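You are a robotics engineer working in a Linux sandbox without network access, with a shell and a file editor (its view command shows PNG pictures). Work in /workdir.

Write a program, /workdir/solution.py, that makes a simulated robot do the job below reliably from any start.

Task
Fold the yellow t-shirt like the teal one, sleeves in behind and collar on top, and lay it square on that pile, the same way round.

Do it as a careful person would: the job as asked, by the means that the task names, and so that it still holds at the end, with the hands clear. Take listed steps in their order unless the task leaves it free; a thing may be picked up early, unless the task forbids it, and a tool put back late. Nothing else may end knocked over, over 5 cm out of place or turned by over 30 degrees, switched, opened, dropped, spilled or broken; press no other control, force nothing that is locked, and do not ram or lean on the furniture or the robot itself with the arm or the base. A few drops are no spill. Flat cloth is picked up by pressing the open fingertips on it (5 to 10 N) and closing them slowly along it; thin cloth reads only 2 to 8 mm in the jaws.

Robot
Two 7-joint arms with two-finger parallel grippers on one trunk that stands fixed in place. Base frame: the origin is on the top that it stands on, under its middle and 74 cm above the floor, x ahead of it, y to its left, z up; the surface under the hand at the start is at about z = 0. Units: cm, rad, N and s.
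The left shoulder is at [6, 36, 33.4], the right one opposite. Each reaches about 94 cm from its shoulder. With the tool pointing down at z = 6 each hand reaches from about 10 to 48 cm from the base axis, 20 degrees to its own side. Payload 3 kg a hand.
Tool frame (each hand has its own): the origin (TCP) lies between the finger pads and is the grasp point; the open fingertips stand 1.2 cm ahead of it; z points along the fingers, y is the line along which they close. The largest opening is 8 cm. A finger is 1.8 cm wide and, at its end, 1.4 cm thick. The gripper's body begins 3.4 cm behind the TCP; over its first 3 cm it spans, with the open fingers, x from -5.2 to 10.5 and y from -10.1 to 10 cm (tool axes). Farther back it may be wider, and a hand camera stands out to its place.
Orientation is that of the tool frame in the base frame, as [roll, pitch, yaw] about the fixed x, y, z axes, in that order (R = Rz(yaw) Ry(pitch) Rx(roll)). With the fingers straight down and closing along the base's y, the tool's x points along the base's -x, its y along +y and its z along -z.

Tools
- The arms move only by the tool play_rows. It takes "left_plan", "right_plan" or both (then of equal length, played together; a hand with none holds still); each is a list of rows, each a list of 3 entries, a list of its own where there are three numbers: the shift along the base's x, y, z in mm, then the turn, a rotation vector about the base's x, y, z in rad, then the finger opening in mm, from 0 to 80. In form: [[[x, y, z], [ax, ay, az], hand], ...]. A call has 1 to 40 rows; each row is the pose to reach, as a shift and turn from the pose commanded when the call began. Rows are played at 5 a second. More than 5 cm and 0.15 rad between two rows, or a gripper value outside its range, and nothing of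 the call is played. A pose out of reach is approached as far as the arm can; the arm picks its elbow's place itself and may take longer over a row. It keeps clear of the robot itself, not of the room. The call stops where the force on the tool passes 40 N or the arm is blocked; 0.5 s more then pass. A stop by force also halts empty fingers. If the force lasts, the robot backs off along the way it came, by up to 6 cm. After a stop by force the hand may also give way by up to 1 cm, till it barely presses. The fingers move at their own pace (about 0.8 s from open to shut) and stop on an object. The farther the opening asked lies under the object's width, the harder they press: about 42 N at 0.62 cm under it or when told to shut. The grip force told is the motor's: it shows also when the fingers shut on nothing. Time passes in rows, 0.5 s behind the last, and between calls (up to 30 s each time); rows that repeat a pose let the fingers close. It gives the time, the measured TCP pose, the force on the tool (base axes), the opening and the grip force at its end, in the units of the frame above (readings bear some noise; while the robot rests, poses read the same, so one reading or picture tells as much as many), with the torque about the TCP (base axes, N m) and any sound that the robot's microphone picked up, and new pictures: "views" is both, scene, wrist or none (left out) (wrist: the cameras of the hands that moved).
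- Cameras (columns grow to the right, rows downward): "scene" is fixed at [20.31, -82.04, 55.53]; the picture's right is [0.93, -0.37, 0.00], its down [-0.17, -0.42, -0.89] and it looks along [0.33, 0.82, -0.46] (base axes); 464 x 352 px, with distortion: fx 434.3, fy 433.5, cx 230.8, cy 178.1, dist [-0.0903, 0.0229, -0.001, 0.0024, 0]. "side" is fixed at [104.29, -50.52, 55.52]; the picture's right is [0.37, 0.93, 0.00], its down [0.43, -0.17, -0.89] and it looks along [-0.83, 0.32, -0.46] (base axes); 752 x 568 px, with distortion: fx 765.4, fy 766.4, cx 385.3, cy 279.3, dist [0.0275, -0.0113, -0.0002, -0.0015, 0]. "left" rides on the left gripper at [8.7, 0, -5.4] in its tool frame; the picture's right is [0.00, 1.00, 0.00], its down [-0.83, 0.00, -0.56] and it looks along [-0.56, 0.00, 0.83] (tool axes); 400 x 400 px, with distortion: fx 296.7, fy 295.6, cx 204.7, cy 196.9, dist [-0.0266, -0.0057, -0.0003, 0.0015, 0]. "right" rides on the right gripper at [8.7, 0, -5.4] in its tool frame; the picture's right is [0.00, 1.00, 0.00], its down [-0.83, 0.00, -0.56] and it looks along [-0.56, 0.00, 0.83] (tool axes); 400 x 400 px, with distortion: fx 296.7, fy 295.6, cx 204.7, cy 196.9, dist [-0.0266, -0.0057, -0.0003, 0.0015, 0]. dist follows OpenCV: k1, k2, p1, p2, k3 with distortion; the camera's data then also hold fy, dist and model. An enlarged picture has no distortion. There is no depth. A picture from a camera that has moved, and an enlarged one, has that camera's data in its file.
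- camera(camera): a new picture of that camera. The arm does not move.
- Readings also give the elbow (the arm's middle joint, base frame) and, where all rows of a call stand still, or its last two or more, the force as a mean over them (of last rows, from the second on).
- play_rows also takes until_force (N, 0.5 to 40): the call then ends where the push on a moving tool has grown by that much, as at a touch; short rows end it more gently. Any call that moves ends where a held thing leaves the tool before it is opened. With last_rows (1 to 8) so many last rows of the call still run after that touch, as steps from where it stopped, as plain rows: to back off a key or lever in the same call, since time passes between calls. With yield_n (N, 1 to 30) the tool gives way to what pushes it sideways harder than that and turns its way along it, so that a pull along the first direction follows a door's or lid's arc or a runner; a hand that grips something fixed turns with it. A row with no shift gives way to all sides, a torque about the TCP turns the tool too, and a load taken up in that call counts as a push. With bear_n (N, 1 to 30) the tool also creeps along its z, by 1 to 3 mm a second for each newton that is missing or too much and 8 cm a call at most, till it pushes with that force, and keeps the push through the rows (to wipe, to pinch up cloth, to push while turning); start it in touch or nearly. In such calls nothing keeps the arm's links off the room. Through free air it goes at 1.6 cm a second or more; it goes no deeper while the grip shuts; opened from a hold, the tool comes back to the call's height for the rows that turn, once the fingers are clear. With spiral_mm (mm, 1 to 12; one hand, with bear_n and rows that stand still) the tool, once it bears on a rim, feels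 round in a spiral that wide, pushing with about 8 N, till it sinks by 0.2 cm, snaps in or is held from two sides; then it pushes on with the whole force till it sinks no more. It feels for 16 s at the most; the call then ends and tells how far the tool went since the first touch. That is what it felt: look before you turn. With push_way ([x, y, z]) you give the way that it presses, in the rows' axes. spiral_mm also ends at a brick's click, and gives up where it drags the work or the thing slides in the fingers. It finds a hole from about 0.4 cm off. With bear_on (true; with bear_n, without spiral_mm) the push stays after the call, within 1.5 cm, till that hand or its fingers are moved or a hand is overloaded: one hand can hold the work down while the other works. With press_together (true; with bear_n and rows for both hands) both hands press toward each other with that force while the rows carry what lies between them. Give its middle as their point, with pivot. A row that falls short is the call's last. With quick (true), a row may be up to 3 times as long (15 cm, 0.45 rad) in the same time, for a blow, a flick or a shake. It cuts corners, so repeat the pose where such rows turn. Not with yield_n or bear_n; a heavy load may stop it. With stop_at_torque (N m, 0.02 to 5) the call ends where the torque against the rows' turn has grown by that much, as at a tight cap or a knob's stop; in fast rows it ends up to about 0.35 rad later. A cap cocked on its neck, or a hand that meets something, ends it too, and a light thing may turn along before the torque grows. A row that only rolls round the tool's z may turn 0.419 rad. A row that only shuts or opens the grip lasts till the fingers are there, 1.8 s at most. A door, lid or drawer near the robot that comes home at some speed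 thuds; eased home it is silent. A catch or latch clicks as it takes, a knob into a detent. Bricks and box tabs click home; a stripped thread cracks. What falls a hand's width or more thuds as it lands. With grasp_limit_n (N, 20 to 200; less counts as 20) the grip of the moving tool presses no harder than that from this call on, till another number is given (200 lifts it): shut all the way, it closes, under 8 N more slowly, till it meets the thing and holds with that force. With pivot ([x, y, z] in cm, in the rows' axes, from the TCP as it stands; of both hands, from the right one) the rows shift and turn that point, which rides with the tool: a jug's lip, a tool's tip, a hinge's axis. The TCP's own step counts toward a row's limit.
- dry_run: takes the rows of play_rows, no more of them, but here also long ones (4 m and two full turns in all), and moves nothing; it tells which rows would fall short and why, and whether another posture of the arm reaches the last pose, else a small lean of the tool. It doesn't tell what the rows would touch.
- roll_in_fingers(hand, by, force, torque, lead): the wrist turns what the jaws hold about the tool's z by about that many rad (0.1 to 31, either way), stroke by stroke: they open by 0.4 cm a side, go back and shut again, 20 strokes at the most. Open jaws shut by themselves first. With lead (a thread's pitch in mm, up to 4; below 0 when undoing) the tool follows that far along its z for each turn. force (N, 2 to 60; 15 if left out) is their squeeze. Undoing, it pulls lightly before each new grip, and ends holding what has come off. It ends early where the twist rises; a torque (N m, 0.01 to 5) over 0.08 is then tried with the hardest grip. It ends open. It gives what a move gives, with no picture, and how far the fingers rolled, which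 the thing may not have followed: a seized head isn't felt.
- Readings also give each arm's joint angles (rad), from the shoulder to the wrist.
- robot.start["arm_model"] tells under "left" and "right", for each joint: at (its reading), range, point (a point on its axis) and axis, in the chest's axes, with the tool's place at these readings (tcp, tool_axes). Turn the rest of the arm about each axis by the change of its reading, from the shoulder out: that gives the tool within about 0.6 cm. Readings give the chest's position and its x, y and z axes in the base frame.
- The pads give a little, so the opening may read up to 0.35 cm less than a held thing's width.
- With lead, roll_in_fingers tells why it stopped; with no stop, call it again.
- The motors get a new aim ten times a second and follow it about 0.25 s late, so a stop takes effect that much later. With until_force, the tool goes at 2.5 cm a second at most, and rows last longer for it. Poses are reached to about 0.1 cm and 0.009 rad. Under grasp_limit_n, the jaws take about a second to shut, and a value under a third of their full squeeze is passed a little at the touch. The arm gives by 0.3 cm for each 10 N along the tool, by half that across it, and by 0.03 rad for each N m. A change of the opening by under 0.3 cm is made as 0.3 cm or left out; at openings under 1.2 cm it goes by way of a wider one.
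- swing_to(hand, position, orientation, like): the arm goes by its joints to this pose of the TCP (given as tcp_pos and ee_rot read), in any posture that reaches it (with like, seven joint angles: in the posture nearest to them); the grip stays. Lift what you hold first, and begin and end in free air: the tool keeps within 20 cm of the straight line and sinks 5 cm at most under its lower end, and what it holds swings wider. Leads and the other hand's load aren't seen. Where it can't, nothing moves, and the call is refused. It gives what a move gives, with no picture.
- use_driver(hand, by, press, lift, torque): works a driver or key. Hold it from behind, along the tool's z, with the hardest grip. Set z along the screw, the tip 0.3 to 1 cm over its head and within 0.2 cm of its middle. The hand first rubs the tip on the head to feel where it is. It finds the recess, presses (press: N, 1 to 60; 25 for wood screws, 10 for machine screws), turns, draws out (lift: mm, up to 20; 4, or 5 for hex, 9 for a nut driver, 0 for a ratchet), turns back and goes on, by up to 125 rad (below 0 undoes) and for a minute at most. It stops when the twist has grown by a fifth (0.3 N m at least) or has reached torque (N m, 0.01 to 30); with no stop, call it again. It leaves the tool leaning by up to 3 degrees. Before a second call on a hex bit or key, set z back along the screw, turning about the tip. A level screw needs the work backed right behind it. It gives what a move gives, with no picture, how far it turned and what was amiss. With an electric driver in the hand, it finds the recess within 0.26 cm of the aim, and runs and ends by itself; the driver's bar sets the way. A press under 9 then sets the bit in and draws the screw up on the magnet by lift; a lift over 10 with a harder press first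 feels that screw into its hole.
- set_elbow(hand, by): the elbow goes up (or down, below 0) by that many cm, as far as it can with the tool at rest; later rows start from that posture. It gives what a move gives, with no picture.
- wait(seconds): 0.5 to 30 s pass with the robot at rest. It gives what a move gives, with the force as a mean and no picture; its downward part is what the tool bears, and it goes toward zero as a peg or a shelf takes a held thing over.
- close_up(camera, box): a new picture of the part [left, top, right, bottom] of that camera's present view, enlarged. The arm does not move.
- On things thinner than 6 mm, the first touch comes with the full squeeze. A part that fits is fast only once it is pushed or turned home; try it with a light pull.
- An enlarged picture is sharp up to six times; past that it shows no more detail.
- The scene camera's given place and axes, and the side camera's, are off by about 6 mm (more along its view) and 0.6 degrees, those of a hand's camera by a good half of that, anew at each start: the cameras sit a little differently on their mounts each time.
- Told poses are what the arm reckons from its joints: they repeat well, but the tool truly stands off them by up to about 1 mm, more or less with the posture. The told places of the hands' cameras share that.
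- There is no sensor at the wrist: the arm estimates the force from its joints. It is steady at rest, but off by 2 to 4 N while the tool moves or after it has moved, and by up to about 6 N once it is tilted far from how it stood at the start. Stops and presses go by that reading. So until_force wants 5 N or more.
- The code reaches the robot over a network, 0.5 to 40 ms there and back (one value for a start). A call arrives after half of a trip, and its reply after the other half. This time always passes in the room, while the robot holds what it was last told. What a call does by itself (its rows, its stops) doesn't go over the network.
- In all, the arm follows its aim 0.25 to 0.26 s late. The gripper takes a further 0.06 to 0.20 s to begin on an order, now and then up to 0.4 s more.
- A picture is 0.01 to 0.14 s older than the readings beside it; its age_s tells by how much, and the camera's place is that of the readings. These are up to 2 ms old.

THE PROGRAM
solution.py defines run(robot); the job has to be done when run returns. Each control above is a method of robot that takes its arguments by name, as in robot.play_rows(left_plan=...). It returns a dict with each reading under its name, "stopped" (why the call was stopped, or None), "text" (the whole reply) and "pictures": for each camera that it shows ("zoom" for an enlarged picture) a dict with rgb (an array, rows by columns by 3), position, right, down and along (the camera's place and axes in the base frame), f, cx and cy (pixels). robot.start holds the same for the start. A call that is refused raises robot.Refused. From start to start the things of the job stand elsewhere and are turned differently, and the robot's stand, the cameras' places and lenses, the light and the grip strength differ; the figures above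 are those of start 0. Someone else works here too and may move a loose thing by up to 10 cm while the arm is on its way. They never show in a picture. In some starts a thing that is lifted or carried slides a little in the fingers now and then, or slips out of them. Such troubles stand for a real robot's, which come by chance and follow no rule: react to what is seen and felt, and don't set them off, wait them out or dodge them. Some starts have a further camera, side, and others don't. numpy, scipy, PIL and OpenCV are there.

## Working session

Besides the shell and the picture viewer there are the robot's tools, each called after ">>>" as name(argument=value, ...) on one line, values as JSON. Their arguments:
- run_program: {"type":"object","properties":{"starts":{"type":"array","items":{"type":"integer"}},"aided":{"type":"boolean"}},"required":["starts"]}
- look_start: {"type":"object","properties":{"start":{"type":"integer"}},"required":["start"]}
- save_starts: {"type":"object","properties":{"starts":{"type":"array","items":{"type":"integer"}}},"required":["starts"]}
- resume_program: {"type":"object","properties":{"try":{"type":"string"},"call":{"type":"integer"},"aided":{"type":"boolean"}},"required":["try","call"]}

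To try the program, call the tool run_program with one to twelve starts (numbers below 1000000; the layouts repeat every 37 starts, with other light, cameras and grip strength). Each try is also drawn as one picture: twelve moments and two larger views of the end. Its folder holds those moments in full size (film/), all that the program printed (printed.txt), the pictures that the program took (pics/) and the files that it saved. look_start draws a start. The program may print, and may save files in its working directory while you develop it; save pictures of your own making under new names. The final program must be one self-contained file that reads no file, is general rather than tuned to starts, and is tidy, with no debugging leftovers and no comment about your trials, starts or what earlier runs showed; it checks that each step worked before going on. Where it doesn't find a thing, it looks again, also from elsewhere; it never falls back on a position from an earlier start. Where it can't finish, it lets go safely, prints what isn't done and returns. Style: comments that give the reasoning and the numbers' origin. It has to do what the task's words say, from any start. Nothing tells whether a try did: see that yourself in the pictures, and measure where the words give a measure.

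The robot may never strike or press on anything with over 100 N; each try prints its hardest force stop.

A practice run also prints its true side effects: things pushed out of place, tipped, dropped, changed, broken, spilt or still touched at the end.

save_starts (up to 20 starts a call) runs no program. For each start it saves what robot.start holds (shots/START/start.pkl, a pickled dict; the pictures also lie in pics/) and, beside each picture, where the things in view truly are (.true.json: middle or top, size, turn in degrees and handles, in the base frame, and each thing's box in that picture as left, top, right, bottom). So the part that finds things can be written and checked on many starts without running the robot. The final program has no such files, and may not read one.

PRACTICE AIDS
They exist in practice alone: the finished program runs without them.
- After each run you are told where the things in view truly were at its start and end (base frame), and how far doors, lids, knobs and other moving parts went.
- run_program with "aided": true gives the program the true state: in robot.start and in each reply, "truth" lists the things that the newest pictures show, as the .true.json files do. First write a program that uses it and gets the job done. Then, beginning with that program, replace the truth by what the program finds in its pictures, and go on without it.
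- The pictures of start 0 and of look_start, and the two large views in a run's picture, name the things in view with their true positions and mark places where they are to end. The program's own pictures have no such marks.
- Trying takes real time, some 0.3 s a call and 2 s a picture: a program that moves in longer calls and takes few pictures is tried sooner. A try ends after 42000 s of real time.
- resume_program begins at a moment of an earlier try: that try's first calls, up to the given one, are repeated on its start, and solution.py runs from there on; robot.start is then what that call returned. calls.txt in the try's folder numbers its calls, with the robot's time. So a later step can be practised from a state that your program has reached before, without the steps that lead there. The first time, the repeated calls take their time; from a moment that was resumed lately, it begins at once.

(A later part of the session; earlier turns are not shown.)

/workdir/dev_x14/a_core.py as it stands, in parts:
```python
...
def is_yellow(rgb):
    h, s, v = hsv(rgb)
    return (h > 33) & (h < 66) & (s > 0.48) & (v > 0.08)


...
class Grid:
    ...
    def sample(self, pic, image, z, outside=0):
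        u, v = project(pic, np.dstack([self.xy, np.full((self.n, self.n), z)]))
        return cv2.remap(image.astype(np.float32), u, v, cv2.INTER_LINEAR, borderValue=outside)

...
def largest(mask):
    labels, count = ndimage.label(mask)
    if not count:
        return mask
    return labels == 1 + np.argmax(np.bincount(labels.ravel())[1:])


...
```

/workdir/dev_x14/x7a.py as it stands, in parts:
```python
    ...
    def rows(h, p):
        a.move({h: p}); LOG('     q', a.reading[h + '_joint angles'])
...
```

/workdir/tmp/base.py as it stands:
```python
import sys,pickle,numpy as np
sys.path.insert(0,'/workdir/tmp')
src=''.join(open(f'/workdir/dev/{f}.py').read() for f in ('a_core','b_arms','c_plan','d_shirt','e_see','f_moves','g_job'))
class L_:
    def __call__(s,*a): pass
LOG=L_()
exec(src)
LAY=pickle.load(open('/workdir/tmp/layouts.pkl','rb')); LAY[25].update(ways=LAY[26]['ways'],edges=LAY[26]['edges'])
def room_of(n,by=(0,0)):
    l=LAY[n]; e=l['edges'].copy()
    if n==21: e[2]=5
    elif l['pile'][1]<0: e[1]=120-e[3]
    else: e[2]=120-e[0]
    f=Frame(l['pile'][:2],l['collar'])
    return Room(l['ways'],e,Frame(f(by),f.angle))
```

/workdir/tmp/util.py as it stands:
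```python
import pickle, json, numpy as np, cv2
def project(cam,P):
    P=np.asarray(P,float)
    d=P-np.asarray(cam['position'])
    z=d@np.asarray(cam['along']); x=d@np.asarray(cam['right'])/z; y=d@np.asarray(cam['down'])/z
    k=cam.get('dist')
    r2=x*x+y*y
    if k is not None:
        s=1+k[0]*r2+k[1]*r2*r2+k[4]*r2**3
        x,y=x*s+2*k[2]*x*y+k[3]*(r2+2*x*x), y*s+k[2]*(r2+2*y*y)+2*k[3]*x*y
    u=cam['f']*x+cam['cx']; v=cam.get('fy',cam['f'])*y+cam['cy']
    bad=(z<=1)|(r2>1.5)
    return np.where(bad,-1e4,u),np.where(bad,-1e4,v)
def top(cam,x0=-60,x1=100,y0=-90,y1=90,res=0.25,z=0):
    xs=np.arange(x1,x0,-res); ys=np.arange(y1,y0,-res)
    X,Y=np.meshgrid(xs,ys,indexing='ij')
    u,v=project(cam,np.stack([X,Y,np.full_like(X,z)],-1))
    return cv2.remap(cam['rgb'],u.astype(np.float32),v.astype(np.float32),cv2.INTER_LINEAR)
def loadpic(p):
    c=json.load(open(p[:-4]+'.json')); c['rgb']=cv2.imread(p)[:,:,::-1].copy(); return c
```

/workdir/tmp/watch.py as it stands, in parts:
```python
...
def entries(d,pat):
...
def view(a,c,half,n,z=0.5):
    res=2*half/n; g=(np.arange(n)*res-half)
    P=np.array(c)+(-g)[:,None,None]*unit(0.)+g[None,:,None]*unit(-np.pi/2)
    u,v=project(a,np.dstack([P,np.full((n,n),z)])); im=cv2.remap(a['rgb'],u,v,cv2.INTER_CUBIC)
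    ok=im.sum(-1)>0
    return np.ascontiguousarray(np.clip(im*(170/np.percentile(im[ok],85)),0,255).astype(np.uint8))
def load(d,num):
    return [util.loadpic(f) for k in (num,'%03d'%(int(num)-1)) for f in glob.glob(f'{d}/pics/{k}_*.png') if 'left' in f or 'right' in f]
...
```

View /workdir/tmp/a.png

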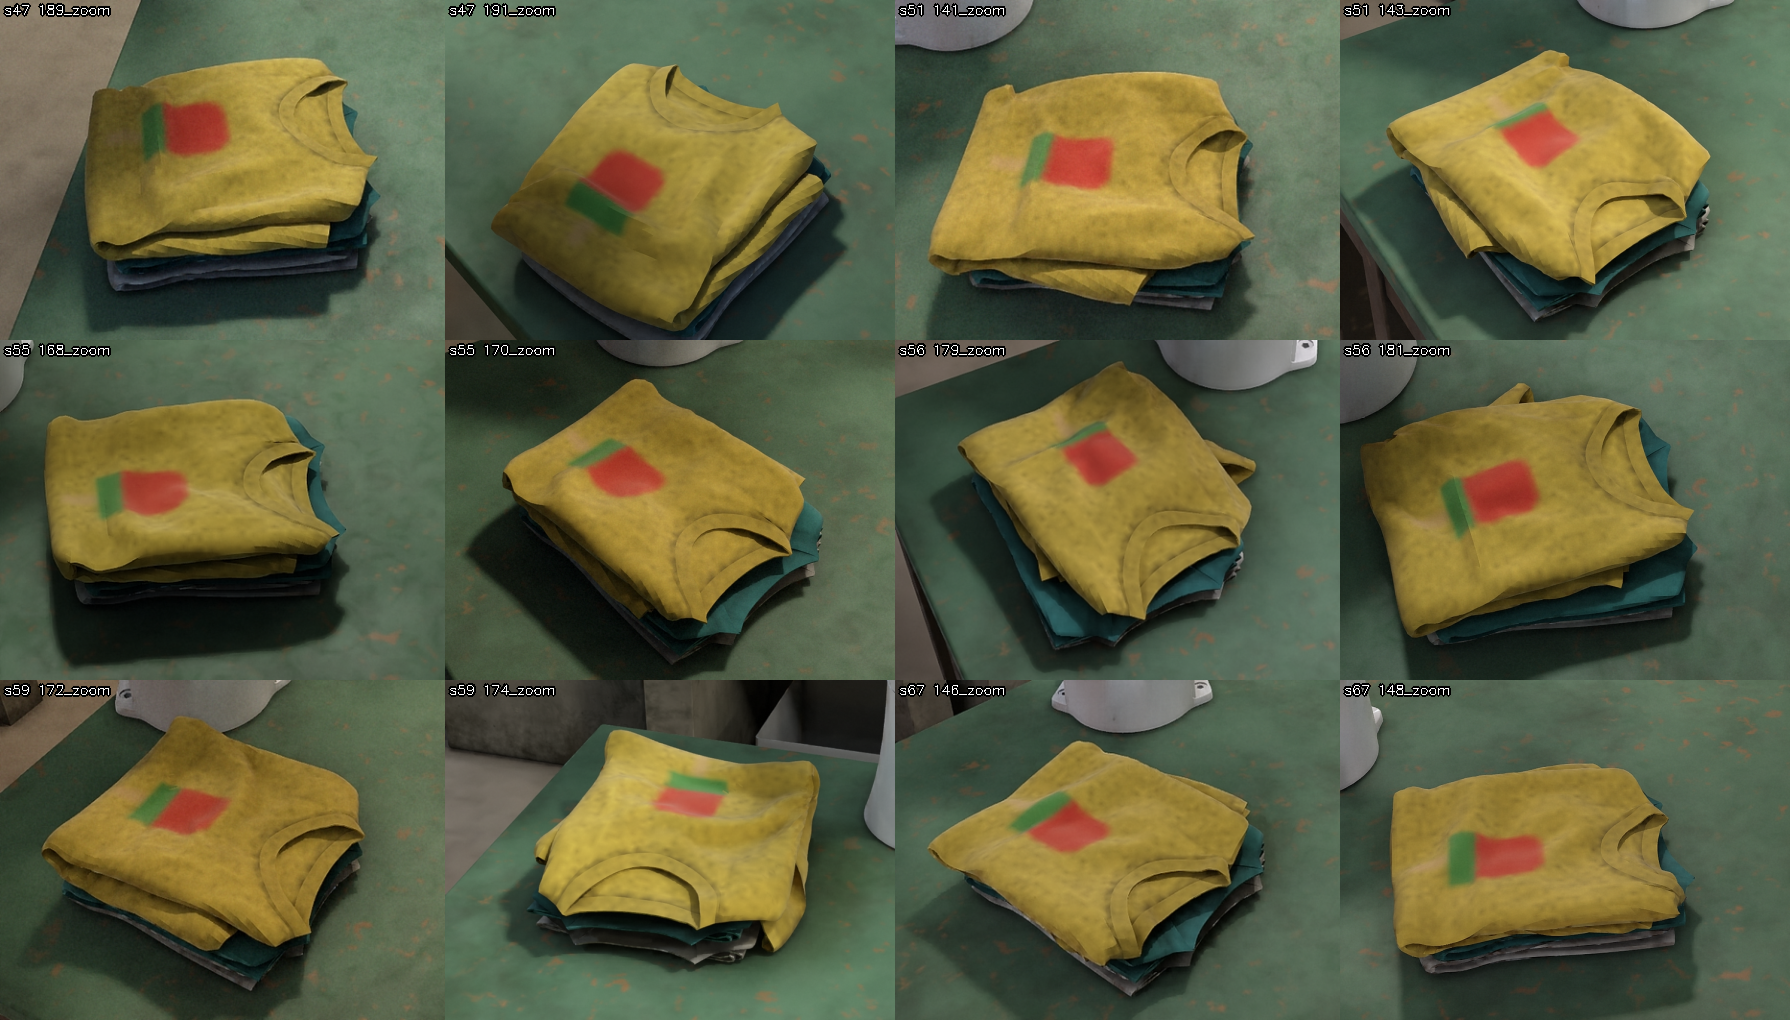

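```bash
cd /workdir && for s in 41 47 50 51 54 55 56 57 59 60 67; do echo "== $s"; grep -E '^half-laid|^strip collar|^packet size|^VARIANT|LOOK packet TRUTH' runs/027_start$s/log.txt | awk '/VARIANT/{exit} {print}' | uniq | cut -c1-330 | head -7; done
```

```text
== 41
half-laid flaw 0.29 worst 1.19 near [10.3, 10.0, 9.9, 9.7, 9.6, 9.6, 9.5, 9.2, 9.0, 8.9, 8.9, 8.8] bottom [-43.3, -42.9, -43.0, -43.2, -43.1, -43.2, -43.1] far [16.1, 16.1, 16.3, 16.4, 16.3, 16.2, 16.2]
strip collar 0.23 [-0.43, 0.3] -0.06 edges [[9.5, 9.2, 9.2, 9.2, 9.3, 9.3, 9.2, 9.2, 9.0, 8.8, 8.8, 8.8], [9.2, 9.4, 9.4, 9.3, 9.3, 9.3, 9.4, 9.2, 9.2, 9.1, 8.8, 8.7]] bottom [-42.43, -42.84]
LOOK packet TRUTH [[34.0, 9.2, 2.4], [28.0, 0.6, 3.0], [38.7, 5.0, 1.9], [32.7, -0.6, 0.6]] neck [27.8, 6.4, 0.2] open 0.28 top 3.9 corners [[40.2, -12.5, 1.7], [51.4, 2.0, 1.4], [34.5, 13.3, 0.9], [23.5, 1.8, 0.6]]
packet size [19.27, 22.82] right [9.6, 9.7, 9.5, 9.5, 9.4, 9.6, 9.3] left [-9.6, -9.5, -9.5, -9.5, -9.4, -9.6, -9.3] fold [-11.0, -11.0, -11.3, -11.4, -11.5, -11.4, -11.3] top [10.4, 11.2, 9.8, 9.6, 10.1, 10.0, 8.8]
LOOK packet TRUTH [[34.0, 9.2, 2.4], [28.0, 0.6, 3.0], [38.7, 5.0, 1.9], [32.7, -0.6, 0.6]] neck [27.8, 6.4, 0.2] open 0.28 top 3.9 corners [[40.2, -12.5, 1.7], [51.4, 2.0, 1.4], [34.5, 13.3, 0.9], [23.5, 1.8, 0.6]]
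packet size [19.17, 22.77] right [9.5, 9.6, 9.5, 9.5, 9.5, 9.5, 9.3] left [-9.6, -9.5, -9.5, -9.5, -9.3, -9.5, -9.3] fold [-10.9, -11.0, -11.2, -11.3, -11.4, -11.4, -11.3] top [10.4, 11.2, 10.0, 9.6, 10.2, 10.0, 9.1]
== 47
half-laid flaw 0.27 worst 1.0 near [9.3, 9.5, 9.5, 9.5, 9.7, 9.7, 9.7, 9.7, 9.7, 9.7, 9.9, 10.1] bottom [-43.8, -43.3, -43.2, -43.3, -43.2, -43.4, -43.2] far [16.2, 16.2, 16.2, 16.4, 16.4, 16.5, 16.5]
strip collar 0.19 [1.54, 0.28] -0.06 edges [[8.9, 8.9, 8.8, 8.8, 8.6, 8.7, 8.6, 8.5, 8.6, 8.6, 8.8, 8.8], [8.5, 8.8, 8.9, 8.8, 8.9, 8.9, 8.8, 8.7, 8.7, 8.6, 8.5, 8.7]] bottom [-43.77, -43.36]
LOOK packet TRUTH [[27.3, -2.3, 0.5], [35.1, -8.4, 1.3], [33.6, 4.5, 0.7], [40.9, -3.4, 1.1]] neck [29.0, -4.1, 0.2] open 0.27 top 3.5 corners [[50.2, 4.0, 0.7], [37.6, 16.2, 1.9], [23.9, 1.3, 0.9], [37.6, -10.9, 0.9]]
packet size [19.07, 21.47] right [9.1, 9.1, 9.2, 9.4, 9.4, 9.4, 9.5] left [-8.8, -9.2, -9.2, -9.4, -9.4, -9.4, -9.6] fold [-10.1, -10.3, -10.5, -10.5, -10.6, -10.6, -10.8] top [9.5, 9.5, 10.8, 10.1, 9.6, 9.9, 10.2]
LOOK packet TRUTH [[27.3, -2.3, 0.5], [35.1, -8.4, 1.3], [33.6, 4.5, 0.7], [40.9, -3.4, 1.1]] neck [29.0, -4.1, 0.2] open 0.27 top 3.5 corners [[50.2, 4.0, 0.7], [37.6, 16.2, 1.9], [23.9, 1.3, 0.9], [37.6, -10.9, 0.9]]
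packet size [19.05, 21.45] right [9.0, 9.2, 9.3, 9.5, 9.5, 9.4, 9.4] left [-8.9, -9.1, -9.3, -9.5, -9.5, -9.4, -9.6] fold [-10.2, -10.4, -10.3, -10.3, -10.5, -10.6, -10.6] top [9.5, 9.5, 10.8, 10.1, 9.6, 9.8, 10.1]
== 50
half-laid flaw 0.4 worst 1.38 near [10.3, 10.5, 10.4, 10.4, 10.5, 10.2, 10.1, 9.7, 9.6, 9.7, 9.8, 9.5] bottom [-43.9, -43.2, -43.3, -43.4, -43.4, -43.7, -43.7] far [16.4, 16.5, 16.6, 16.6, 16.6, 16.6, 16.6]
half-laid flaw 0.46 worst 1.45 near [10.4, 10.4, 10.5, 10.5, 10.3, 10.2, 10.0, 9.8, 9.6, 9.6, 9.6, 9.3] bottom [-43.8, -43.3, -43.2, -43.4, -43.5, -43.8, -43.8] far [15.9, 16.2, 16.4, 16.4, 16.5, 16.6, 16.6]
strip collar 0.24 [-1.49, 0.2] -0.04 edges [[9.6, 9.5, 9.6, 9.7, 9.5, 9.4, 9.3, 9.1, 8.8, 8.7, 8.7, 8.6], [9.7, 9.7, 9.5, 9.4, 9.2, 9.1, 9.1, 9.1, 9.0, 9.0, 8.9, 8.4]] bottom [-43.17, -43.37]
LOOK packet TRUTH [[43.3, 32.9, 4.4], [31.9, 32.0, 2.2], [45.4, 31.4, 1.8], [38.7, 26.1, 1.5]] neck [34.5, 35.1, 0.2] open 0.27 top 4.6 corners [[43.3, 38.5, 0.3], [29.7, 34.5, 0.7], [38.4, 14.3, 0.6], [53.4, 22.8, 0.6]]
packet size [19.37, 21.73] right [9.3, 9.5, 9.4, 9.5, 9.5, 9.8, 9.3] left [-9.4, -9.4, -9.4, -9.5, -9.6, -9.5, -9.6] fold [-10.4, -10.5, -10.7, -10.8, -10.9, -10.9, -10.8] top [9.6, 10.9, 10.0, 9.1, 9.2, 9.1, 7.9]
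LOOK packet TRUTH [[43.3, 32.9, 4.4], [31.9, 32.0, 2.2], [45.4, 31.4, 1.8], [38.7, 26.1, 1.5]] neck [34.5, 35.1, 0.2] open 0.27 top 4.6 corners [[43.3, 38.5, 0.3], [29.7, 34.5, 0.7], [38.4, 14.3, 0.6], [53.4, 22.8, 0.6]]
packet size [19.36, 21.81] right [9.4, 9.4, 9.5, 9.4, 9.5, 9.9, 9.1] left [-9.3, -9.4, -9.4, -9.6, -9.6, -9.4, -9.6] fold [-10.4, -10.6, -10.7, -10.8, -11.0, -10.9, -10.7] top [9.5, 11.0, 9.6, 8.9, 9.3, 9.0, 7.6]
== 51
half-laid flaw 0.24 worst 0.93 near [9.9, 9.9, 10.0, 10.0, 9.8, 9.9, 9.6, 9.4, 9.2, 9.0, 9.3, 9.4] bottom [-43.6, -42.6, -42.7, -42.8, -42.9, -42.8, -42.9] far [15.9, 16.0, 16.1, 16.1, 16.1, 16.2, 16.1]
strip collar 0.19 [-0.7, 0.87] -0.05 edges [[8.9, 9.1, 9.1, 9.1, 9.2, 9.2, 9.1, 8.9, 8.8, 8.7, 8.7, 9.0], [9.0, 9.1, 9.2, 9.0, 9.1, 9.0, 9.0, 9.1, 9.0, 9.1, 9.1, 8.8]] bottom [-42.72, -42.7]
LOOK packet TRUTH [[32.2, 9.8, 2.7], [26.8, 2.2, 2.0], [36.7, 4.3, 2.3], [31.3, -1.0, 0.9]] neck [26.2, 6.4, 0.2] open 0.28 top 4.1 corners [[37.8, -12.7, 2.3], [49.7, 1.8, 1.6], [33.1, 13.2, 0.8], [21.8, 3.7, 0.9]]
packet size [19.13, 21.96] right [9.6, 9.5, 9.4, 9.3, 9.4, 9.4, 9.5] left [-9.5, -9.6, -9.5, -9.4, -9.3, -9.3, -9.4] fold [-10.7, -10.8, -11.0, -10.9, -11.0, -10.9, -10.7] top [10.6, 10.8, 9.8, 9.9, 10.3, 10.1, 9.0]
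LOOK packet TRUTH [[32.2, 9.8, 2.7], [26.8, 2.2, 2.0], [36.7, 4.3, 2.3], [31.3, -1.0, 0.9]] neck [26.2, 6.4, 0.2] open 0.28 top 4.1 corners [[37.8, -12.7, 2.3], [49.7, 1.8, 1.6], [33.1, 13.2, 0.8], [21.8, 3.7, 0.9]]
packet size [19.15, 22.06] right [9.7, 9.5, 9.4, 9.3, 9.2, 9.4, 9.5] left [-9.4, -9.5, -9.5, -9.4, -9.3, -9.3, -9.4] fold [-10.8, -10.9, -10.9, -11.0, -11.0, -10.9, -10.8] top [10.7, 10.5, 9.7, 9.8, 10.4, 10.1, 8.9]
== 54
half-laid flaw 0.34 worst 1.01 near [9.9, 10.0, 10.0, 10.1, 10.1, 10.0, 10.0, 9.8, 9.6, 9.6, 9.7, 9.8] bottom [-43.5, -43.2, -43.2, -43.1, -43.1, -43.0, -43.0] far [16.0, 16.1, 16.2, 16.2, 16.2, 16.3, 16.3]
strip collar 0.22 [-0.95, 0.62] -0.01 edges [[9.3, 9.2, 9.2, 9.3, 9.2, 9.1, 9.0, 8.9, 8.7, 8.6, 8.6, 8.5], [9.2, 9.3, 9.3, 9.1, 9.0, 9.0, 8.9, 9.0, 8.9, 8.8, 8.7, 8.4]] bottom [-42.83, -43.21]
strip collar 0.2 [-3.93, -0.97] 0.13 edges [[-99.0, -99.0, -99.0, -99.0, -99.0, -99.0, 9.3, 9.6, 9.7, 9.8, 10.0, 10.9], [-99.0, -99.0, -99.0, -99.0, -99.0, -99.0, 9.1, 9.7, 9.8, 10.2, 10.5, 10.5]] bottom [99.0, 99.0]
== 55
half-laid flaw 0.22 worst 0.98 near [9.7, 9.8, 9.8, 9.7, 9.7, 9.6, 9.7, 9.7, 9.8, 9.8, 9.8, 10.1] bottom [-43.3, -43.2, -43.2, -43.0, -43.3, -43.3, -43.4] far [16.3, 16.5, 16.6, 16.6, 16.4, 16.4, 16.2]
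strip collar 0.23 [-1.6, 0.76] -0.01 edges [[9.1, 9.0, 9.1, 9.0, 8.9, 8.8, 8.7, 8.7, 8.6, 8.5, 8.6, 8.5], [9.1, 9.2, 9.0, 9.2, 8.9, 8.6, 8.5, 8.6, 8.7, 8.6, 8.6, 8.9]] bottom [-42.94, -43.39]
LOOK packet TRUTH [[13.4, -11.0, 3.4], [16.2, -19.9, 4.2], [13.0, -7.0, 1.0], [19.5, -14.1, 1.1]] neck [13.4, -20.2, 0.2] open 0.26 top 5.5 corners [[16.5, -24.3, 0.4], [30.3, -8.0, 1.3], [15.3, 2.4, 1.2], [6.4, -13.4, 1.1]]
packet size [19.01, 20.72] right [9.3, 9.2, 9.2, 9.2, 9.2, 9.4, 9.0] left [-9.2, -9.2, -9.2, -9.4, -9.2, -9.3, -9.4] fold [-10.4, -10.4, -10.2, -10.0, -10.0, -9.8, -9.7] top [10.4, 10.1, 9.2, 9.6, 10.2, 9.1, 7.5]
LOOK packet TRUTH [[13.4, -11.0, 3.4], [16.2, -19.9, 4.2], [13.0, -7.0, 1.0], [19.5, -14.1, 1.1]] neck [13.4, -20.2, 0.2] open 0.26 top 5.5 corners [[16.5, -24.3, 0.4], [30.3, -8.0, 1.3], [15.3, 2.4, 1.2], [6.4, -13.4, 1.1]]
packet size [19.07, 20.77] right [9.2, 9.2, 9.2, 9.3, 9.1, 9.6, 8.8] left [-9.2, -9.2, -9.3, -9.3, -9.2, -9.4, -9.4] fold [-10.4, -10.2, -10.2, -10.0, -10.0, -9.8, -9.6] top [10.5, 10.2, 9.3, 9.4, 10.0, 9.1, 7.7]
== 56
half-laid flaw 0.36 worst 0.89 near [10.0, 9.7, 9.5, 9.2, 9.1, 8.8, 8.8, 8.7, 8.6, 8.5, 8.4, 8.5] bottom [-43.4, -43.0, -42.9, -43.0, -43.1, -43.2, -43.1] far [15.8, 16.0, 16.3, 16.5, 16.7, 16.6, 16.7]
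strip collar 0.18 [-1.25, 0.38] -0.03 edges [[9.4, 8.8, 8.7, 8.3, 8.3, 8.1, 8.2, 8.3, 8.3, 8.2, 8.2, 8.3], [8.2, 8.6, 8.5, 8.7, 8.8, 8.7, 8.7, 8.8, 8.8, 8.7, 8.7, 8.7]] bottom [-43.08, -43.3]
LOOK packet TRUTH [[32.6, 9.1, 1.6], [28.6, 1.5, 1.8], [39.2, 3.6, 2.2], [33.5, -1.6, 1.1]] neck [28.7, 5.5, 0.2] open 0.27 top 4.1 corners [[40.0, -12.9, 1.9], [51.3, 1.3, 1.3], [36.2, 12.7, 0.9], [24.2, 2.7, 1.0]]
packet size [18.6, 21.7] right [9.2, 9.2, 9.1, 9.1, 9.0, 9.0, 9.3] left [-9.2, -9.0, -9.1, -9.0, -8.9, -9.0, -9.3] fold [-10.7, -10.8, -10.9, -10.7, -10.5, -10.3, -10.4] top [10.7, 10.4, 9.7, 10.0, 10.5, 9.9, 8.9]
LOOK packet TRUTH [[32.6, 9.1, 1.6], [28.6, 1.5, 1.8], [39.2, 3.6, 2.2], [33.5, -1.6, 1.1]] neck [28.7, 5.5, 0.2] open 0.27 top 4.1 corners [[40.0, -12.9, 1.9], [51.3, 1.3, 1.3], [36.2, 12.7, 0.9], [24.2, 2.7, 1.0]]
packet size [18.6, 21.61] right [9.1, 9.2, 9.2, 9.1, 9.0, 9.0, 9.2] left [-9.3, -9.1, -9.0, -9.1, -8.8, -9.2, -9.3] fold [-10.7, -10.7, -10.8, -10.7, -10.3, -10.2, -10.1] top [10.6, 10.4, 9.8, 10.1, 10.5, 10.1, 9.1]
== 57
half-laid flaw 0.35 worst 1.9 near [10.8, 11.0, 11.0, 10.9, 10.8, 10.8, 10.7, 10.6, 10.4, 10.3, 10.0, 9.9] bottom [-42.8, -42.8, -42.7, -42.7, -42.6, -42.7, -43.0] far [16.1, 16.2, 16.3, 16.3, 16.2, 16.2, 16.2]
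half-laid flaw 0.44 worst 0.7 near [8.4, 8.7, 9.0, 9.1, 9.2, 9.3, 9.3, 9.4, 9.1, 9.2, 9.5, 9.6] bottom [-43.6, -43.5, -43.4, -43.3, -43.1, -43.0, -43.3] far [16.2, 16.3, 16.3, 16.2, 16.4, 16.3, 16.4]
strip collar 0.2 [1.63, -0.03] -0.01 edges [[9.0, 9.0, 9.0, 8.8, 8.8, 8.8, 8.7, 8.9, 8.7, 8.7, 8.8, 9.0], [8.9, 8.9, 8.9, 8.9, 9.0, 9.0, 9.0, 8.8, 8.7, 8.7, 8.7, 8.9]] bottom [-43.28, -42.55]
LOOK packet TRUTH [[20.5, -3.9, 1.1], [16.1, -10.6, 1.4], [25.2, -5.9, 0.7], [19.1, -14.1, 1.8]] neck [18.0, -2.7, 0.2] open 0.28 top 3.9 corners [[27.3, -24.9, 1.2], [38.6, -11.6, 1.6], [22.3, 2.3, 0.4], [11.8, -11.4, 1.5]]
packet size [19.21, 22.32] right [9.5, 9.4, 9.4, 9.3, 9.5, 9.4, 9.2] left [-9.3, -9.4, -9.4, -9.6, -9.7, -9.6, -8.5] fold [-11.1, -11.0, -11.0, -11.1, -11.1, -11.0, -10.8] top [9.5, 10.4, 11.2, 10.3, 10.0, 10.6, 11.2]
LOOK packet TRUTH [[20.5, -3.9, 1.1], [16.1, -10.6, 1.4], [25.2, -5.9, 0.7], [19.1, -14.1, 1.8]] neck [18.0, -2.7, 0.2] open 0.28 top 3.9 corners [[27.3, -24.9, 1.2], [38.6, -11.6, 1.6], [22.3, 2.3, 0.4], [11.8, -11.4, 1.5]]
packet size [19.26, 22.67] right [9.5, 9.5, 9.4, 9.3, 9.4, 9.4, 9.4] left [-9.3, -9.5, -9.5, -9.5, -9.7, -9.5, -8.5] fold [-11.1, -11.3, -11.3, -11.4, -11.0, -10.8, -10.8] top [9.6, 10.5, 11.3, 10.4, 10.0, 10.6, 11.4]
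== 59
half-laid flaw 0.28 worst 1.49 near [10.6, 10.5, 10.3, 10.3, 10.2, 10.0, 9.9, 9.7, 9.6, 9.6, 9.6, 9.6] bottom [-43.8, -43.4, -43.4, -43.4, -43.4, -43.4, -43.3] far [16.5, 16.5, 16.5, 16.4, 16.4, 16.4, 16.6]
strip collar 0.2 [-0.83, 0.16] -0.0 edges [[9.5, 9.5, 9.4, 9.2, 9.2, 9.1, 9.1, 8.9, 8.8, 8.8, 8.8, 8.8], [9.5, 9.4, 9.3, 9.2, 9.0, 9.0, 9.0, 9.0, 9.1, 9.0, 8.8, 8.8]] bottom [-43.57, -43.32]
LOOK packet TRUTH [[12.5, -9.1, 3.1], [17.8, -17.7, 4.8], [13.4, -7.1, 1.1], [19.9, -12.8, 1.0]] neck [12.5, -19.0, 0.2] open 0.25 top 5.6 corners [[18.2, -23.5, 1.3], [30.3, -9.2, 3.0], [15.3, 1.6, 1.1], [6.0, -12.3, 1.3]]
packet size [19.35, 19.87] right [9.6, 9.6, 9.5, 9.4, 9.5, 9.7, 9.7] left [-9.4, -9.6, -9.5, -9.5, -9.4, -9.5, -9.7] fold [-9.9, -10.0, -9.9, -9.5, -9.5, -9.2, -9.0] top [9.5, 10.0, 9.0, 8.9, 9.5, 9.6, 8.8]
LOOK packet TRUTH [[12.5, -9.1, 3.1], [17.8, -17.7, 4.8], [13.4, -7.1, 1.1], [19.9, -12.8, 1.0]] neck [12.5, -19.0, 0.2] open 0.25 top 5.6 corners [[18.2, -23.5, 1.3], [30.3, -9.2, 3.0], [15.3, 1.6, 1.1], [6.0, -12.3, 1.3]]
packet size [19.31, 19.93] right [9.6, 9.6, 9.4, 9.4, 9.3, 9.7, 9.6] left [-9.5, -9.6, -9.5, -9.5, -9.4, -9.5, -9.6] fold [-9.9, -10.0, -9.9, -9.5, -9.5, -9.3, -9.0] top [9.3, 9.9, 9.0, 8.8, 9.4, 9.8, 8.6]
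== 60
half-laid flaw 0.21 worst 1.96 near [11.1, 10.8, 10.6, 10.3, 10.1, 9.8, 9.7, 9.7, 9.6, 9.5, 9.3, 9.4] bottom [-43.2, -42.9, -43.0, -43.1, -43.2, -43.4, -43.5] far [16.3, 16.4, 16.6, 16.5, 16.6, 16.4, 16.4]
half-laid flaw 0.27 worst 1.92 near [10.6, 10.6, 10.7, 10.9, 11.0, 11.0, 10.9, 11.0, 11.0, 10.9, 10.8, 10.8] bottom [-43.1, -44.2, -44.7, -43.0, -42.9, -42.7, -42.6] far [16.5, 16.6, 16.3, 16.3, 16.4, 16.3, 16.2]
half-laid flaw 0.48 worst 1.25 near [9.2, 9.7, 9.7, 9.6, 9.5, 9.6, 9.3, 9.2, 9.3, 9.3, 9.1, 9.3] bottom [-43.3, -43.3, -44.6, -43.4, -43.9, -44.3, -44.4] far [16.1, 16.5, 16.7, 16.7, 16.7, 16.6, 16.6]
strip collar 0.22 [1.84, 0.73] -0.05 edges [[9.1, 9.0, 8.9, 8.9, 8.8, 8.8, 8.7, 8.6, 8.7, 8.6, 8.5, 8.5], [8.6, 8.8, 9.2, 9.1, 9.0, 8.9, 8.8, 8.6, 8.5, 8.4, 8.4, 8.3]] bottom [-42.55, -41.91]
strip collar 0.26 [1.72, 0.17] -0.05 edges [[9.1, 9.0, 8.9, 8.9, 8.7, 8.8, 8.7, 8.7, 8.6, 8.5, 8.5, 8.5], [8.6, 8.9, 9.2, 9.2, 9.0, 8.9, 8.8, 8.7, 8.5, 8.5, 8.4, 8.3]] bottom [-42.71, -42.04]
strip collar 0.22 [1.85, 0.76] -0.05 edges [[9.1, 8.9, 8.9, 8.9, 8.8, 8.8, 8.8, 8.7, 8.6, 8.5, 8.6, 8.5], [8.5, 8.9, 9.2, 9.2, 9.0, 8.9, 8.7, 8.6, 8.5, 8.5, 8.4, 8.3]] bottom [-42.65, -41.91]
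strip collar 0.24 [1.72, 0.67] -0.04 edges [[9.0, 9.0, 8.9, 8.8, 8.8, 8.8, 8.8, 8.6, 8.6, 8.5, 8.6, 8.4], [8.5, 8.9, 9.2, 9.1, 9.0, 8.9, 8.7, 8.7, 8.5, 8.5, 8.4, 8.3]] bottom [-42.59, -42.0]
== 67
half-laid flaw 0.43 worst 0.81 near [9.9, 9.8, 9.8, 9.8, 9.6, 9.5, 9.5, 9.4, 9.2, 9.2, 9.2, 9.6] bottom [-43.7, -43.3, -43.3, -43.5, -43.4, -43.4, -43.4] far [16.1, 16.3, 16.4, 16.5, 16.5, 16.7, 16.7]
strip collar 0.24 [-1.01, 0.14] 0.02 edges [[9.3, 9.2, 9.1, 9.1, 9.2, 9.0, 9.0, 9.0, 8.8, 8.6, 8.7, 8.7], [9.3, 9.3, 9.2, 9.0, 8.9, 8.8, 8.8, 8.8, 8.8, 8.8, 8.8, 8.6]] bottom [-43.02, -43.56]
LOOK packet TRUTH [[37.5, 4.0, 4.1], [27.7, 2.7, 0.8], [40.4, 1.8, 1.8], [33.7, -3.9, 0.5]] neck [29.8, 3.4, 0.2] open 0.26 top 4.5 corners [[51.1, -3.6, 0.7], [38.2, 9.1, 0.7], [25.5, 1.6, 1.5], [37.0, -15.7, 2.1]]
packet size [19.27, 21.04] right [9.3, 9.2, 9.3, 9.2, 9.3, 9.4, 9.7] left [-9.2, -9.1, -9.2, -9.5, -9.5, -9.5, -9.4] fold [-10.4, -10.5, -10.4, -10.5, -10.4, -10.3, -10.0] top [9.9, 10.5, 9.0, 9.7, 10.5, 9.5, 8.3]
LOOK packet TRUTH [[37.5, 4.0, 4.1], [27.7, 2.7, 0.8], [40.4, 1.8, 1.8], [33.7, -3.9, 0.5]] neck [29.8, 3.4, 0.2] open 0.26 top 4.5 corners [[51.1, -3.6, 0.7], [38.2, 9.1, 0.7], [25.5, 1.6, 1.5], [37.0, -15.7, 2.1]]
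packet size [19.28, 20.95] right [9.3, 9.2, 9.3, 9.3, 9.3, 9.5, 9.8] left [-9.2, -9.2, -9.3, -9.4, -9.5, -9.5, -9.5] fold [-10.4, -10.5, -10.5, -10.5, -10.2, -10.2, -9.9] top [9.9, 10.5, 9.0, 9.5, 10.5, 9.2, 8.6]
```

```bash
cd /workdir && cat tmp/watch.py; HALF=26 python tmp/watch.py 'LOOK (strip)' 6 300 runs/027_start{41,47,50,51,54,55,56,57,59,67} 2>&1 | tail -2
```

```text
import sys,glob,os,re,ast,numpy as np,cv2
sys.path.insert(0,'/workdir/dev'); sys.path.insert(0,'/workdir/tmp')
from a_core import *
import util
def entries(d,pat):
    out=[];last=None
    for l in open(d+'/log.txt'):
        m=re.match(r'(.*) PICS (\d+)',l)
        if m and re.search(pat,m.group(1)): last=[m.group(1),m.group(2),None]; out.append(last)
        elif m: last=None
        m=re.match(r'(.*) TRUTH (\[\[.*\]\]) neck (\[.*?\])',l)
        if m and last: last[2]=ast.literal_eval(m.group(2))+[ast.literal_eval(m.group(3))]
    keep=[]
    for e in out:
        if keep and e[2] and keep[-1][2] and abs(np.array(e[2])-keep[-1][2]).max()<1.0 and e[0]==keep[-1][0]: continue
        keep.append(e)
    return keep
def view(a,c,half,n,z=0.5):
    res=2*half/n; g=(np.arange(n)*res-half)
    P=np.array(c)+(-g)[:,None,None]*unit(0.)+g[None,:,None]*unit(-np.pi/2)
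    u,v=project(a,np.dstack([P,np.full((n,n),z)])); im=cv2.remap(a['rgb'],u,v,cv2.INTER_CUBIC)
    ok=im.sum(-1)>0
    return np.ascontiguousarray(np.clip(im*(170/np.percentile(im[ok],85)),0,255).astype(np.uint8))
def load(d,num):
    return [util.loadpic(f) for k in (num,'%03d'%(int(num)-1)) for f in glob.glob(f'{d}/pics/{k}_*.png') if 'left' in f or 'right' in f]
if __name__=='__main__':
    pat,cols,n=sys.argv[1],int(sys.argv[2]),int(sys.argv[3]); half=float(os.environ.get('HALF',32))
    ims=[]
    for d in sys.argv[4:]:
        for tag,num,tr in entries(d,pat):
            for a in load(d,num)[:1]:
                z=5.5 if 'END' in tag else 0.5
                g=Grid((35,-5),60,0.5); m=largest(g.sample(a,is_yellow(a['rgb']),z)>0.5); p=g.xy[m]; c=(p.max(0)+p.min(0))/2 if len(p) else np.array((35,0))
                im=view(a,c,half,n,z); cv2.putText(im,d.split('_start')[1]+' '+num+' '+tag.split()[-1],(4,14),0,0.5,(255,255,255))
                for name,q in zip(('H2','H1','S1','S2','N'),tr or []):
                    u,v=int((half-(q[1]-c[1]))*n/2/half),int((half-(q[0]-c[0]))*n/2/half)
                    col=(255,0,255) if q[2]<4 and q[2]>-1 else (0,255,255)
                    cv2.circle(im,(u,v),2,col,-1); cv2.putText(im,name,(u+3,v-3),0,0.35,col)
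                ims.append(im)
    ims+=[np.zeros_like(ims[0])]*(-len(ims)%cols)
    cv2.imwrite('/workdir/tmp/a.png',np.vstack([np.hstack(ims[i:i+cols]) for i in range(0,len(ims),cols)])[:,:,::-1])
```

```bash
cd /workdir && cat > tmp/stagegrid.py <<'EOF'
import sys,numpy as np,cv2
sys.path.insert(0,'/workdir/tmp')
from watch import *
# one row per run: last 'side' before first strip, first strip, first packet, first landed
n=int(sys.argv[1]); rows=[]
for d in sys.argv[2:]:
    es=entries(d,'LOOK'); tags=[e[0].split()[-1] for e in es]; row=[]
    for tag,half,z in (('side',27,0.5),('strip',27,1),('packet',17,1.7),('landed',17,6)):
        k=None
        if tag=='side' and 'strip' in tags: k=tags.index('strip')-1
        elif tag in tags: k=tags.index(tag)
        if k is None: row.append(np.zeros((n,n,3),np.uint8)); continue
        a=load(d,es[k][1])[0]
        g=Grid((35,-5),60,0.5); m=largest(g.sample(a,is_yellow(a['rgb']),z)>0.5); p=g.xy[m]; c=(p.max(0)+p.min(0))/2
        im=view(a,c,half,n,z); cv2.putText(im,d.split('_start')[1]+' '+es[k][1]+' '+tag,(4,14),0,0.5,(255,255,255))
        for name,q in zip(('H2','H1','S1','S2','N'),es[k][2] or []):
            u,v=int((half-(q[1]-c[1]))*n/2/half),int((half-(q[0]-c[0]))*n/2/half)
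            cv2.circle(im,(u,v),2,(255,0,255),-1); cv2.putText(im,name,(u+3,v-3),0,0.35,(255,0,255))
        row.append(im)
    rows.append(np.vstack(row))
cv2.imwrite('/workdir/tmp/a.png',np.hstack(rows)[:,:,::-1])
EOF
python tmp/stagegrid.py 300 runs/027_start{47,51,55,56,59,67}
```

```text
(no output)
```

View /workdir/tmp/a.png

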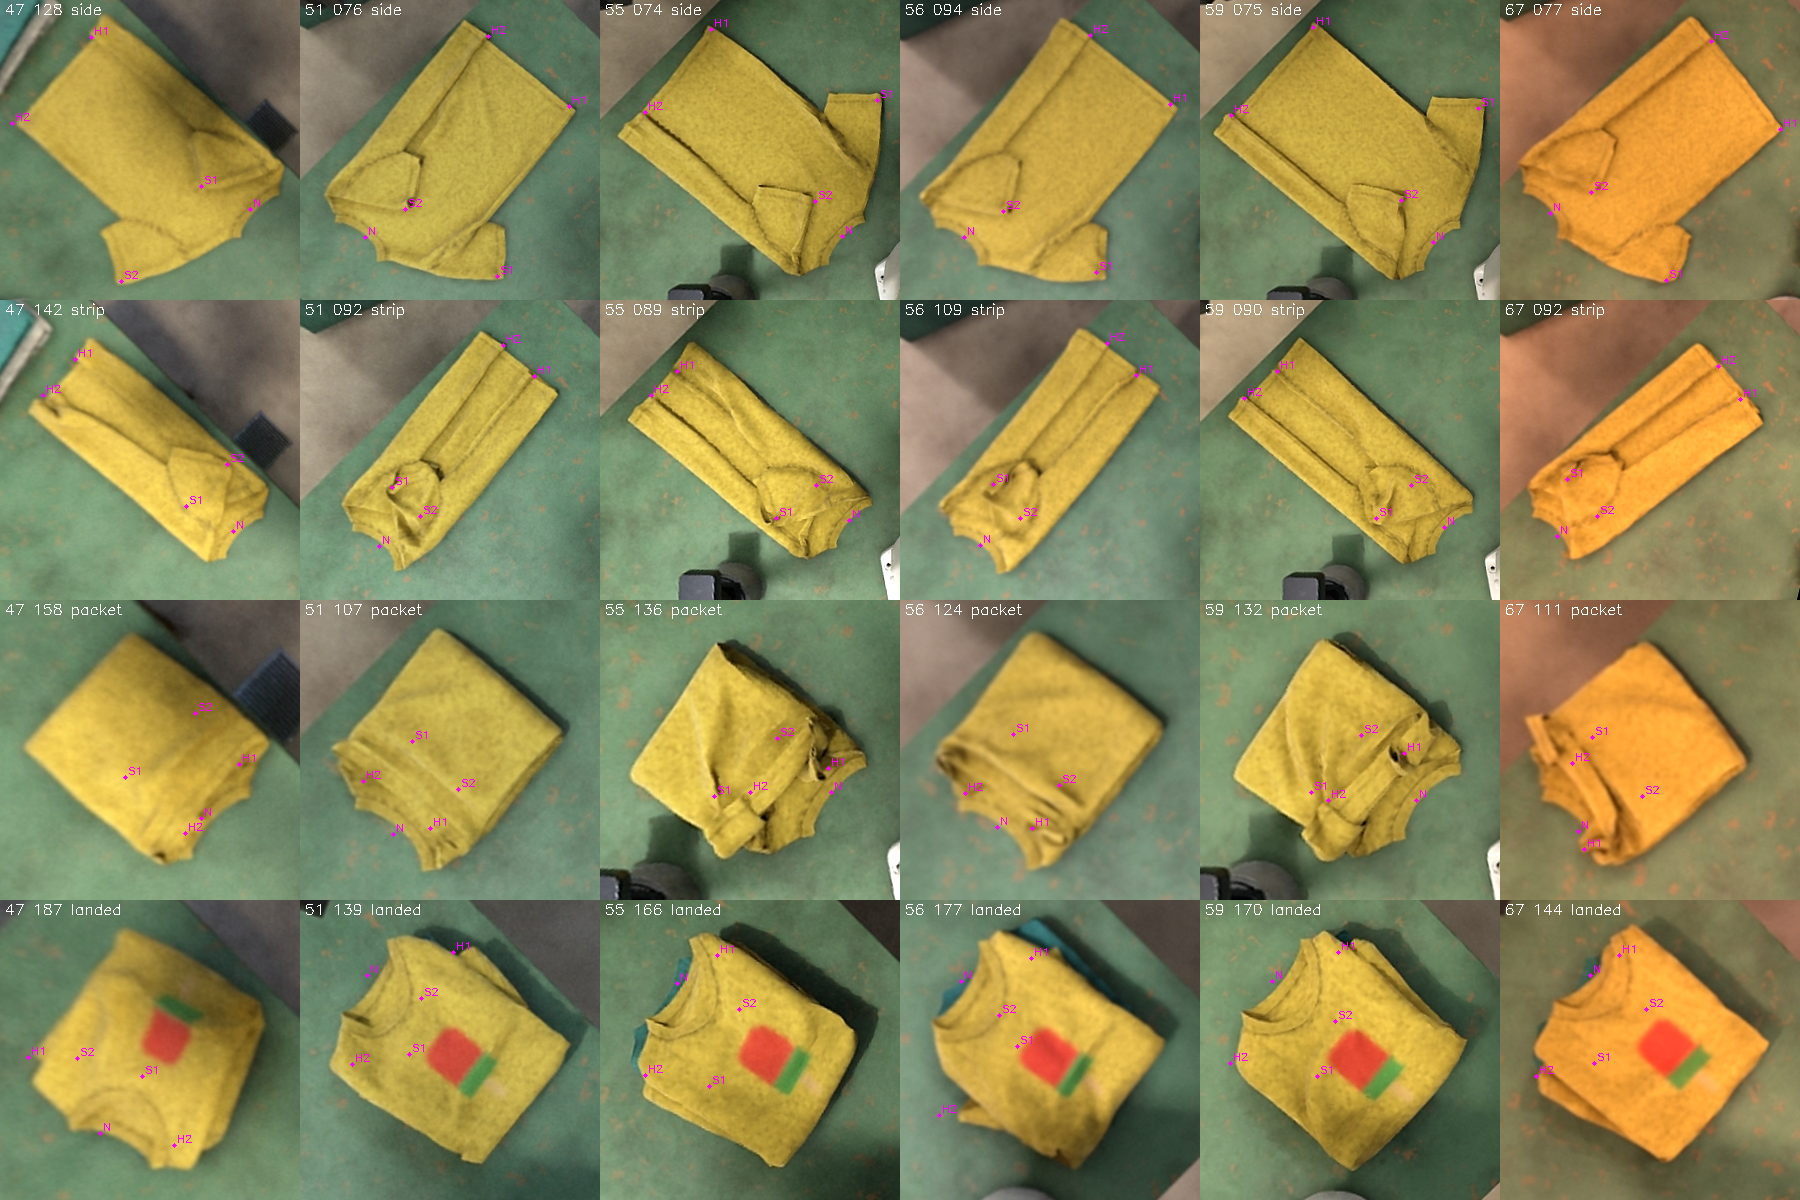

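```bash
cd /workdir && cat > tmp/realt.py <<'EOF'
import sys,re
for d in sys.argv[1:]:
    real=0; seen={}; 
    for l in open(d+'/log.txt'):
        m=re.match(r'm\d+ t=(\d+)\S* real=(\d+)',l)
        if m: t,real=int(m[1]),int(m[2])
        m=re.match(r'LOOK (\w+) PICS',l)
        if m and m[1] not in seen: seen[m[1]]=f'{t}s/{real//60}m'
    print(d.split('start')[-1],seen,'end',t,real//60)
EOF
python tmp/realt.py runs/027_start*; cat tmp/crop.py; f=""; for p in 47:180 51:130 55:159 56:168 59:162 67:133; do f="$f runs/027_start${p%:*}/pics/${p#*:}_scene.png"; done; python tmp/crop.py 6 300 $f
```

```text
41 {'open': '67s/19m', 'side': '142s/41m', 'strip': '164s/47m', 'packet': '189s/56m', 'landed': '252s/74m'} end 781 160
43 {'open': '43s/3m'} end 193 59
47 {'open': '43s/2m', 'side': '216s/65m', 'strip': '241s/71m', 'packet': '267s/78m', 'landed': '314s/88m'} end 502 159
50 {'open': '47s/3m', 'side': '168s/47m', 'strip': '209s/57m', 'packet': '240s/68m'} end 726 137
51 {'open': '61s/18m', 'side': '137s/41m', 'strip': '162s/50m', 'packet': '181s/55m', 'landed': '231s/69m'} end 643 157
54 {'open': '65s/20m', 'side': '137s/48m', 'strip': '161s/55m'} end 345 122
55 {'open': '68s/23m', 'side': '138s/45m', 'strip': '158s/52m', 'packet': '209s/60m', 'landed': '257s/70m'} end 981 194
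56 {'open': '66s/22m', 'side': '178s/57m', 'strip': '203s/63m', 'packet': '224s/68m', 'landed': '288s/88m'} end 792 164
57 {'open': '69s/25m', 'side': '195s/65m', 'strip': '341s/100m', 'packet': '370s/107m', 'landed': '444s/129m'} end 748 157
59 {'open': '72s/24m', 'side': '141s/49m', 'strip': '162s/54m', 'packet': '215s/66m', 'landed': '264s/76m'} end 456 91
60 {'open': '48s/3m', 'side': '206s/59m', 'strip': '466s/129m'} end 839 168
67 {'open': '72s/26m', 'side': '147s/52m', 'strip': '169s/58m', 'packet': '198s/67m', 'landed': '253s/81m'} end 651 164
import sys,cv2,numpy as np
sys.path.insert(0,'/workdir/tmp')
from base import *
cols,px=int(sys.argv[1]),int(sys.argv[2]); ims=[]
for f in sys.argv[3:]:
    im=cv2.imread(f); m=largest(ndimage.binary_opening(is_yellow(im[:,:,::-1].copy()),iterations=2))
    v,u=np.nonzero(m)
    if len(v):
        c=((u.min()+u.max())/2,(v.min()+v.max())/2); r=0.62*max(np.ptp(u),np.ptp(v))+4
    else: c=(im.shape[1]/2,im.shape[0]/2); r=c[0]
    k=px/(2*r); out=cv2.warpAffine(im,np.array([[k,0,px/2-k*c[0]],[0,k,px/2-k*c[1]]]),(px,px),flags=cv2.INTER_CUBIC)
    cv2.putText(out,f.split('start')[-1].replace('/pics/',' ').replace('.png',''),(3,14),0,0.45,(255,255,255),1); ims.append(out)
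ims+=[ims[0]*0]*(-len(ims)%cols)
cv2.imwrite('/workdir/tmp/a.png',np.vstack([np.hstack(ims[i:i+cols]) for i in range(0,len(ims),cols)]))
```

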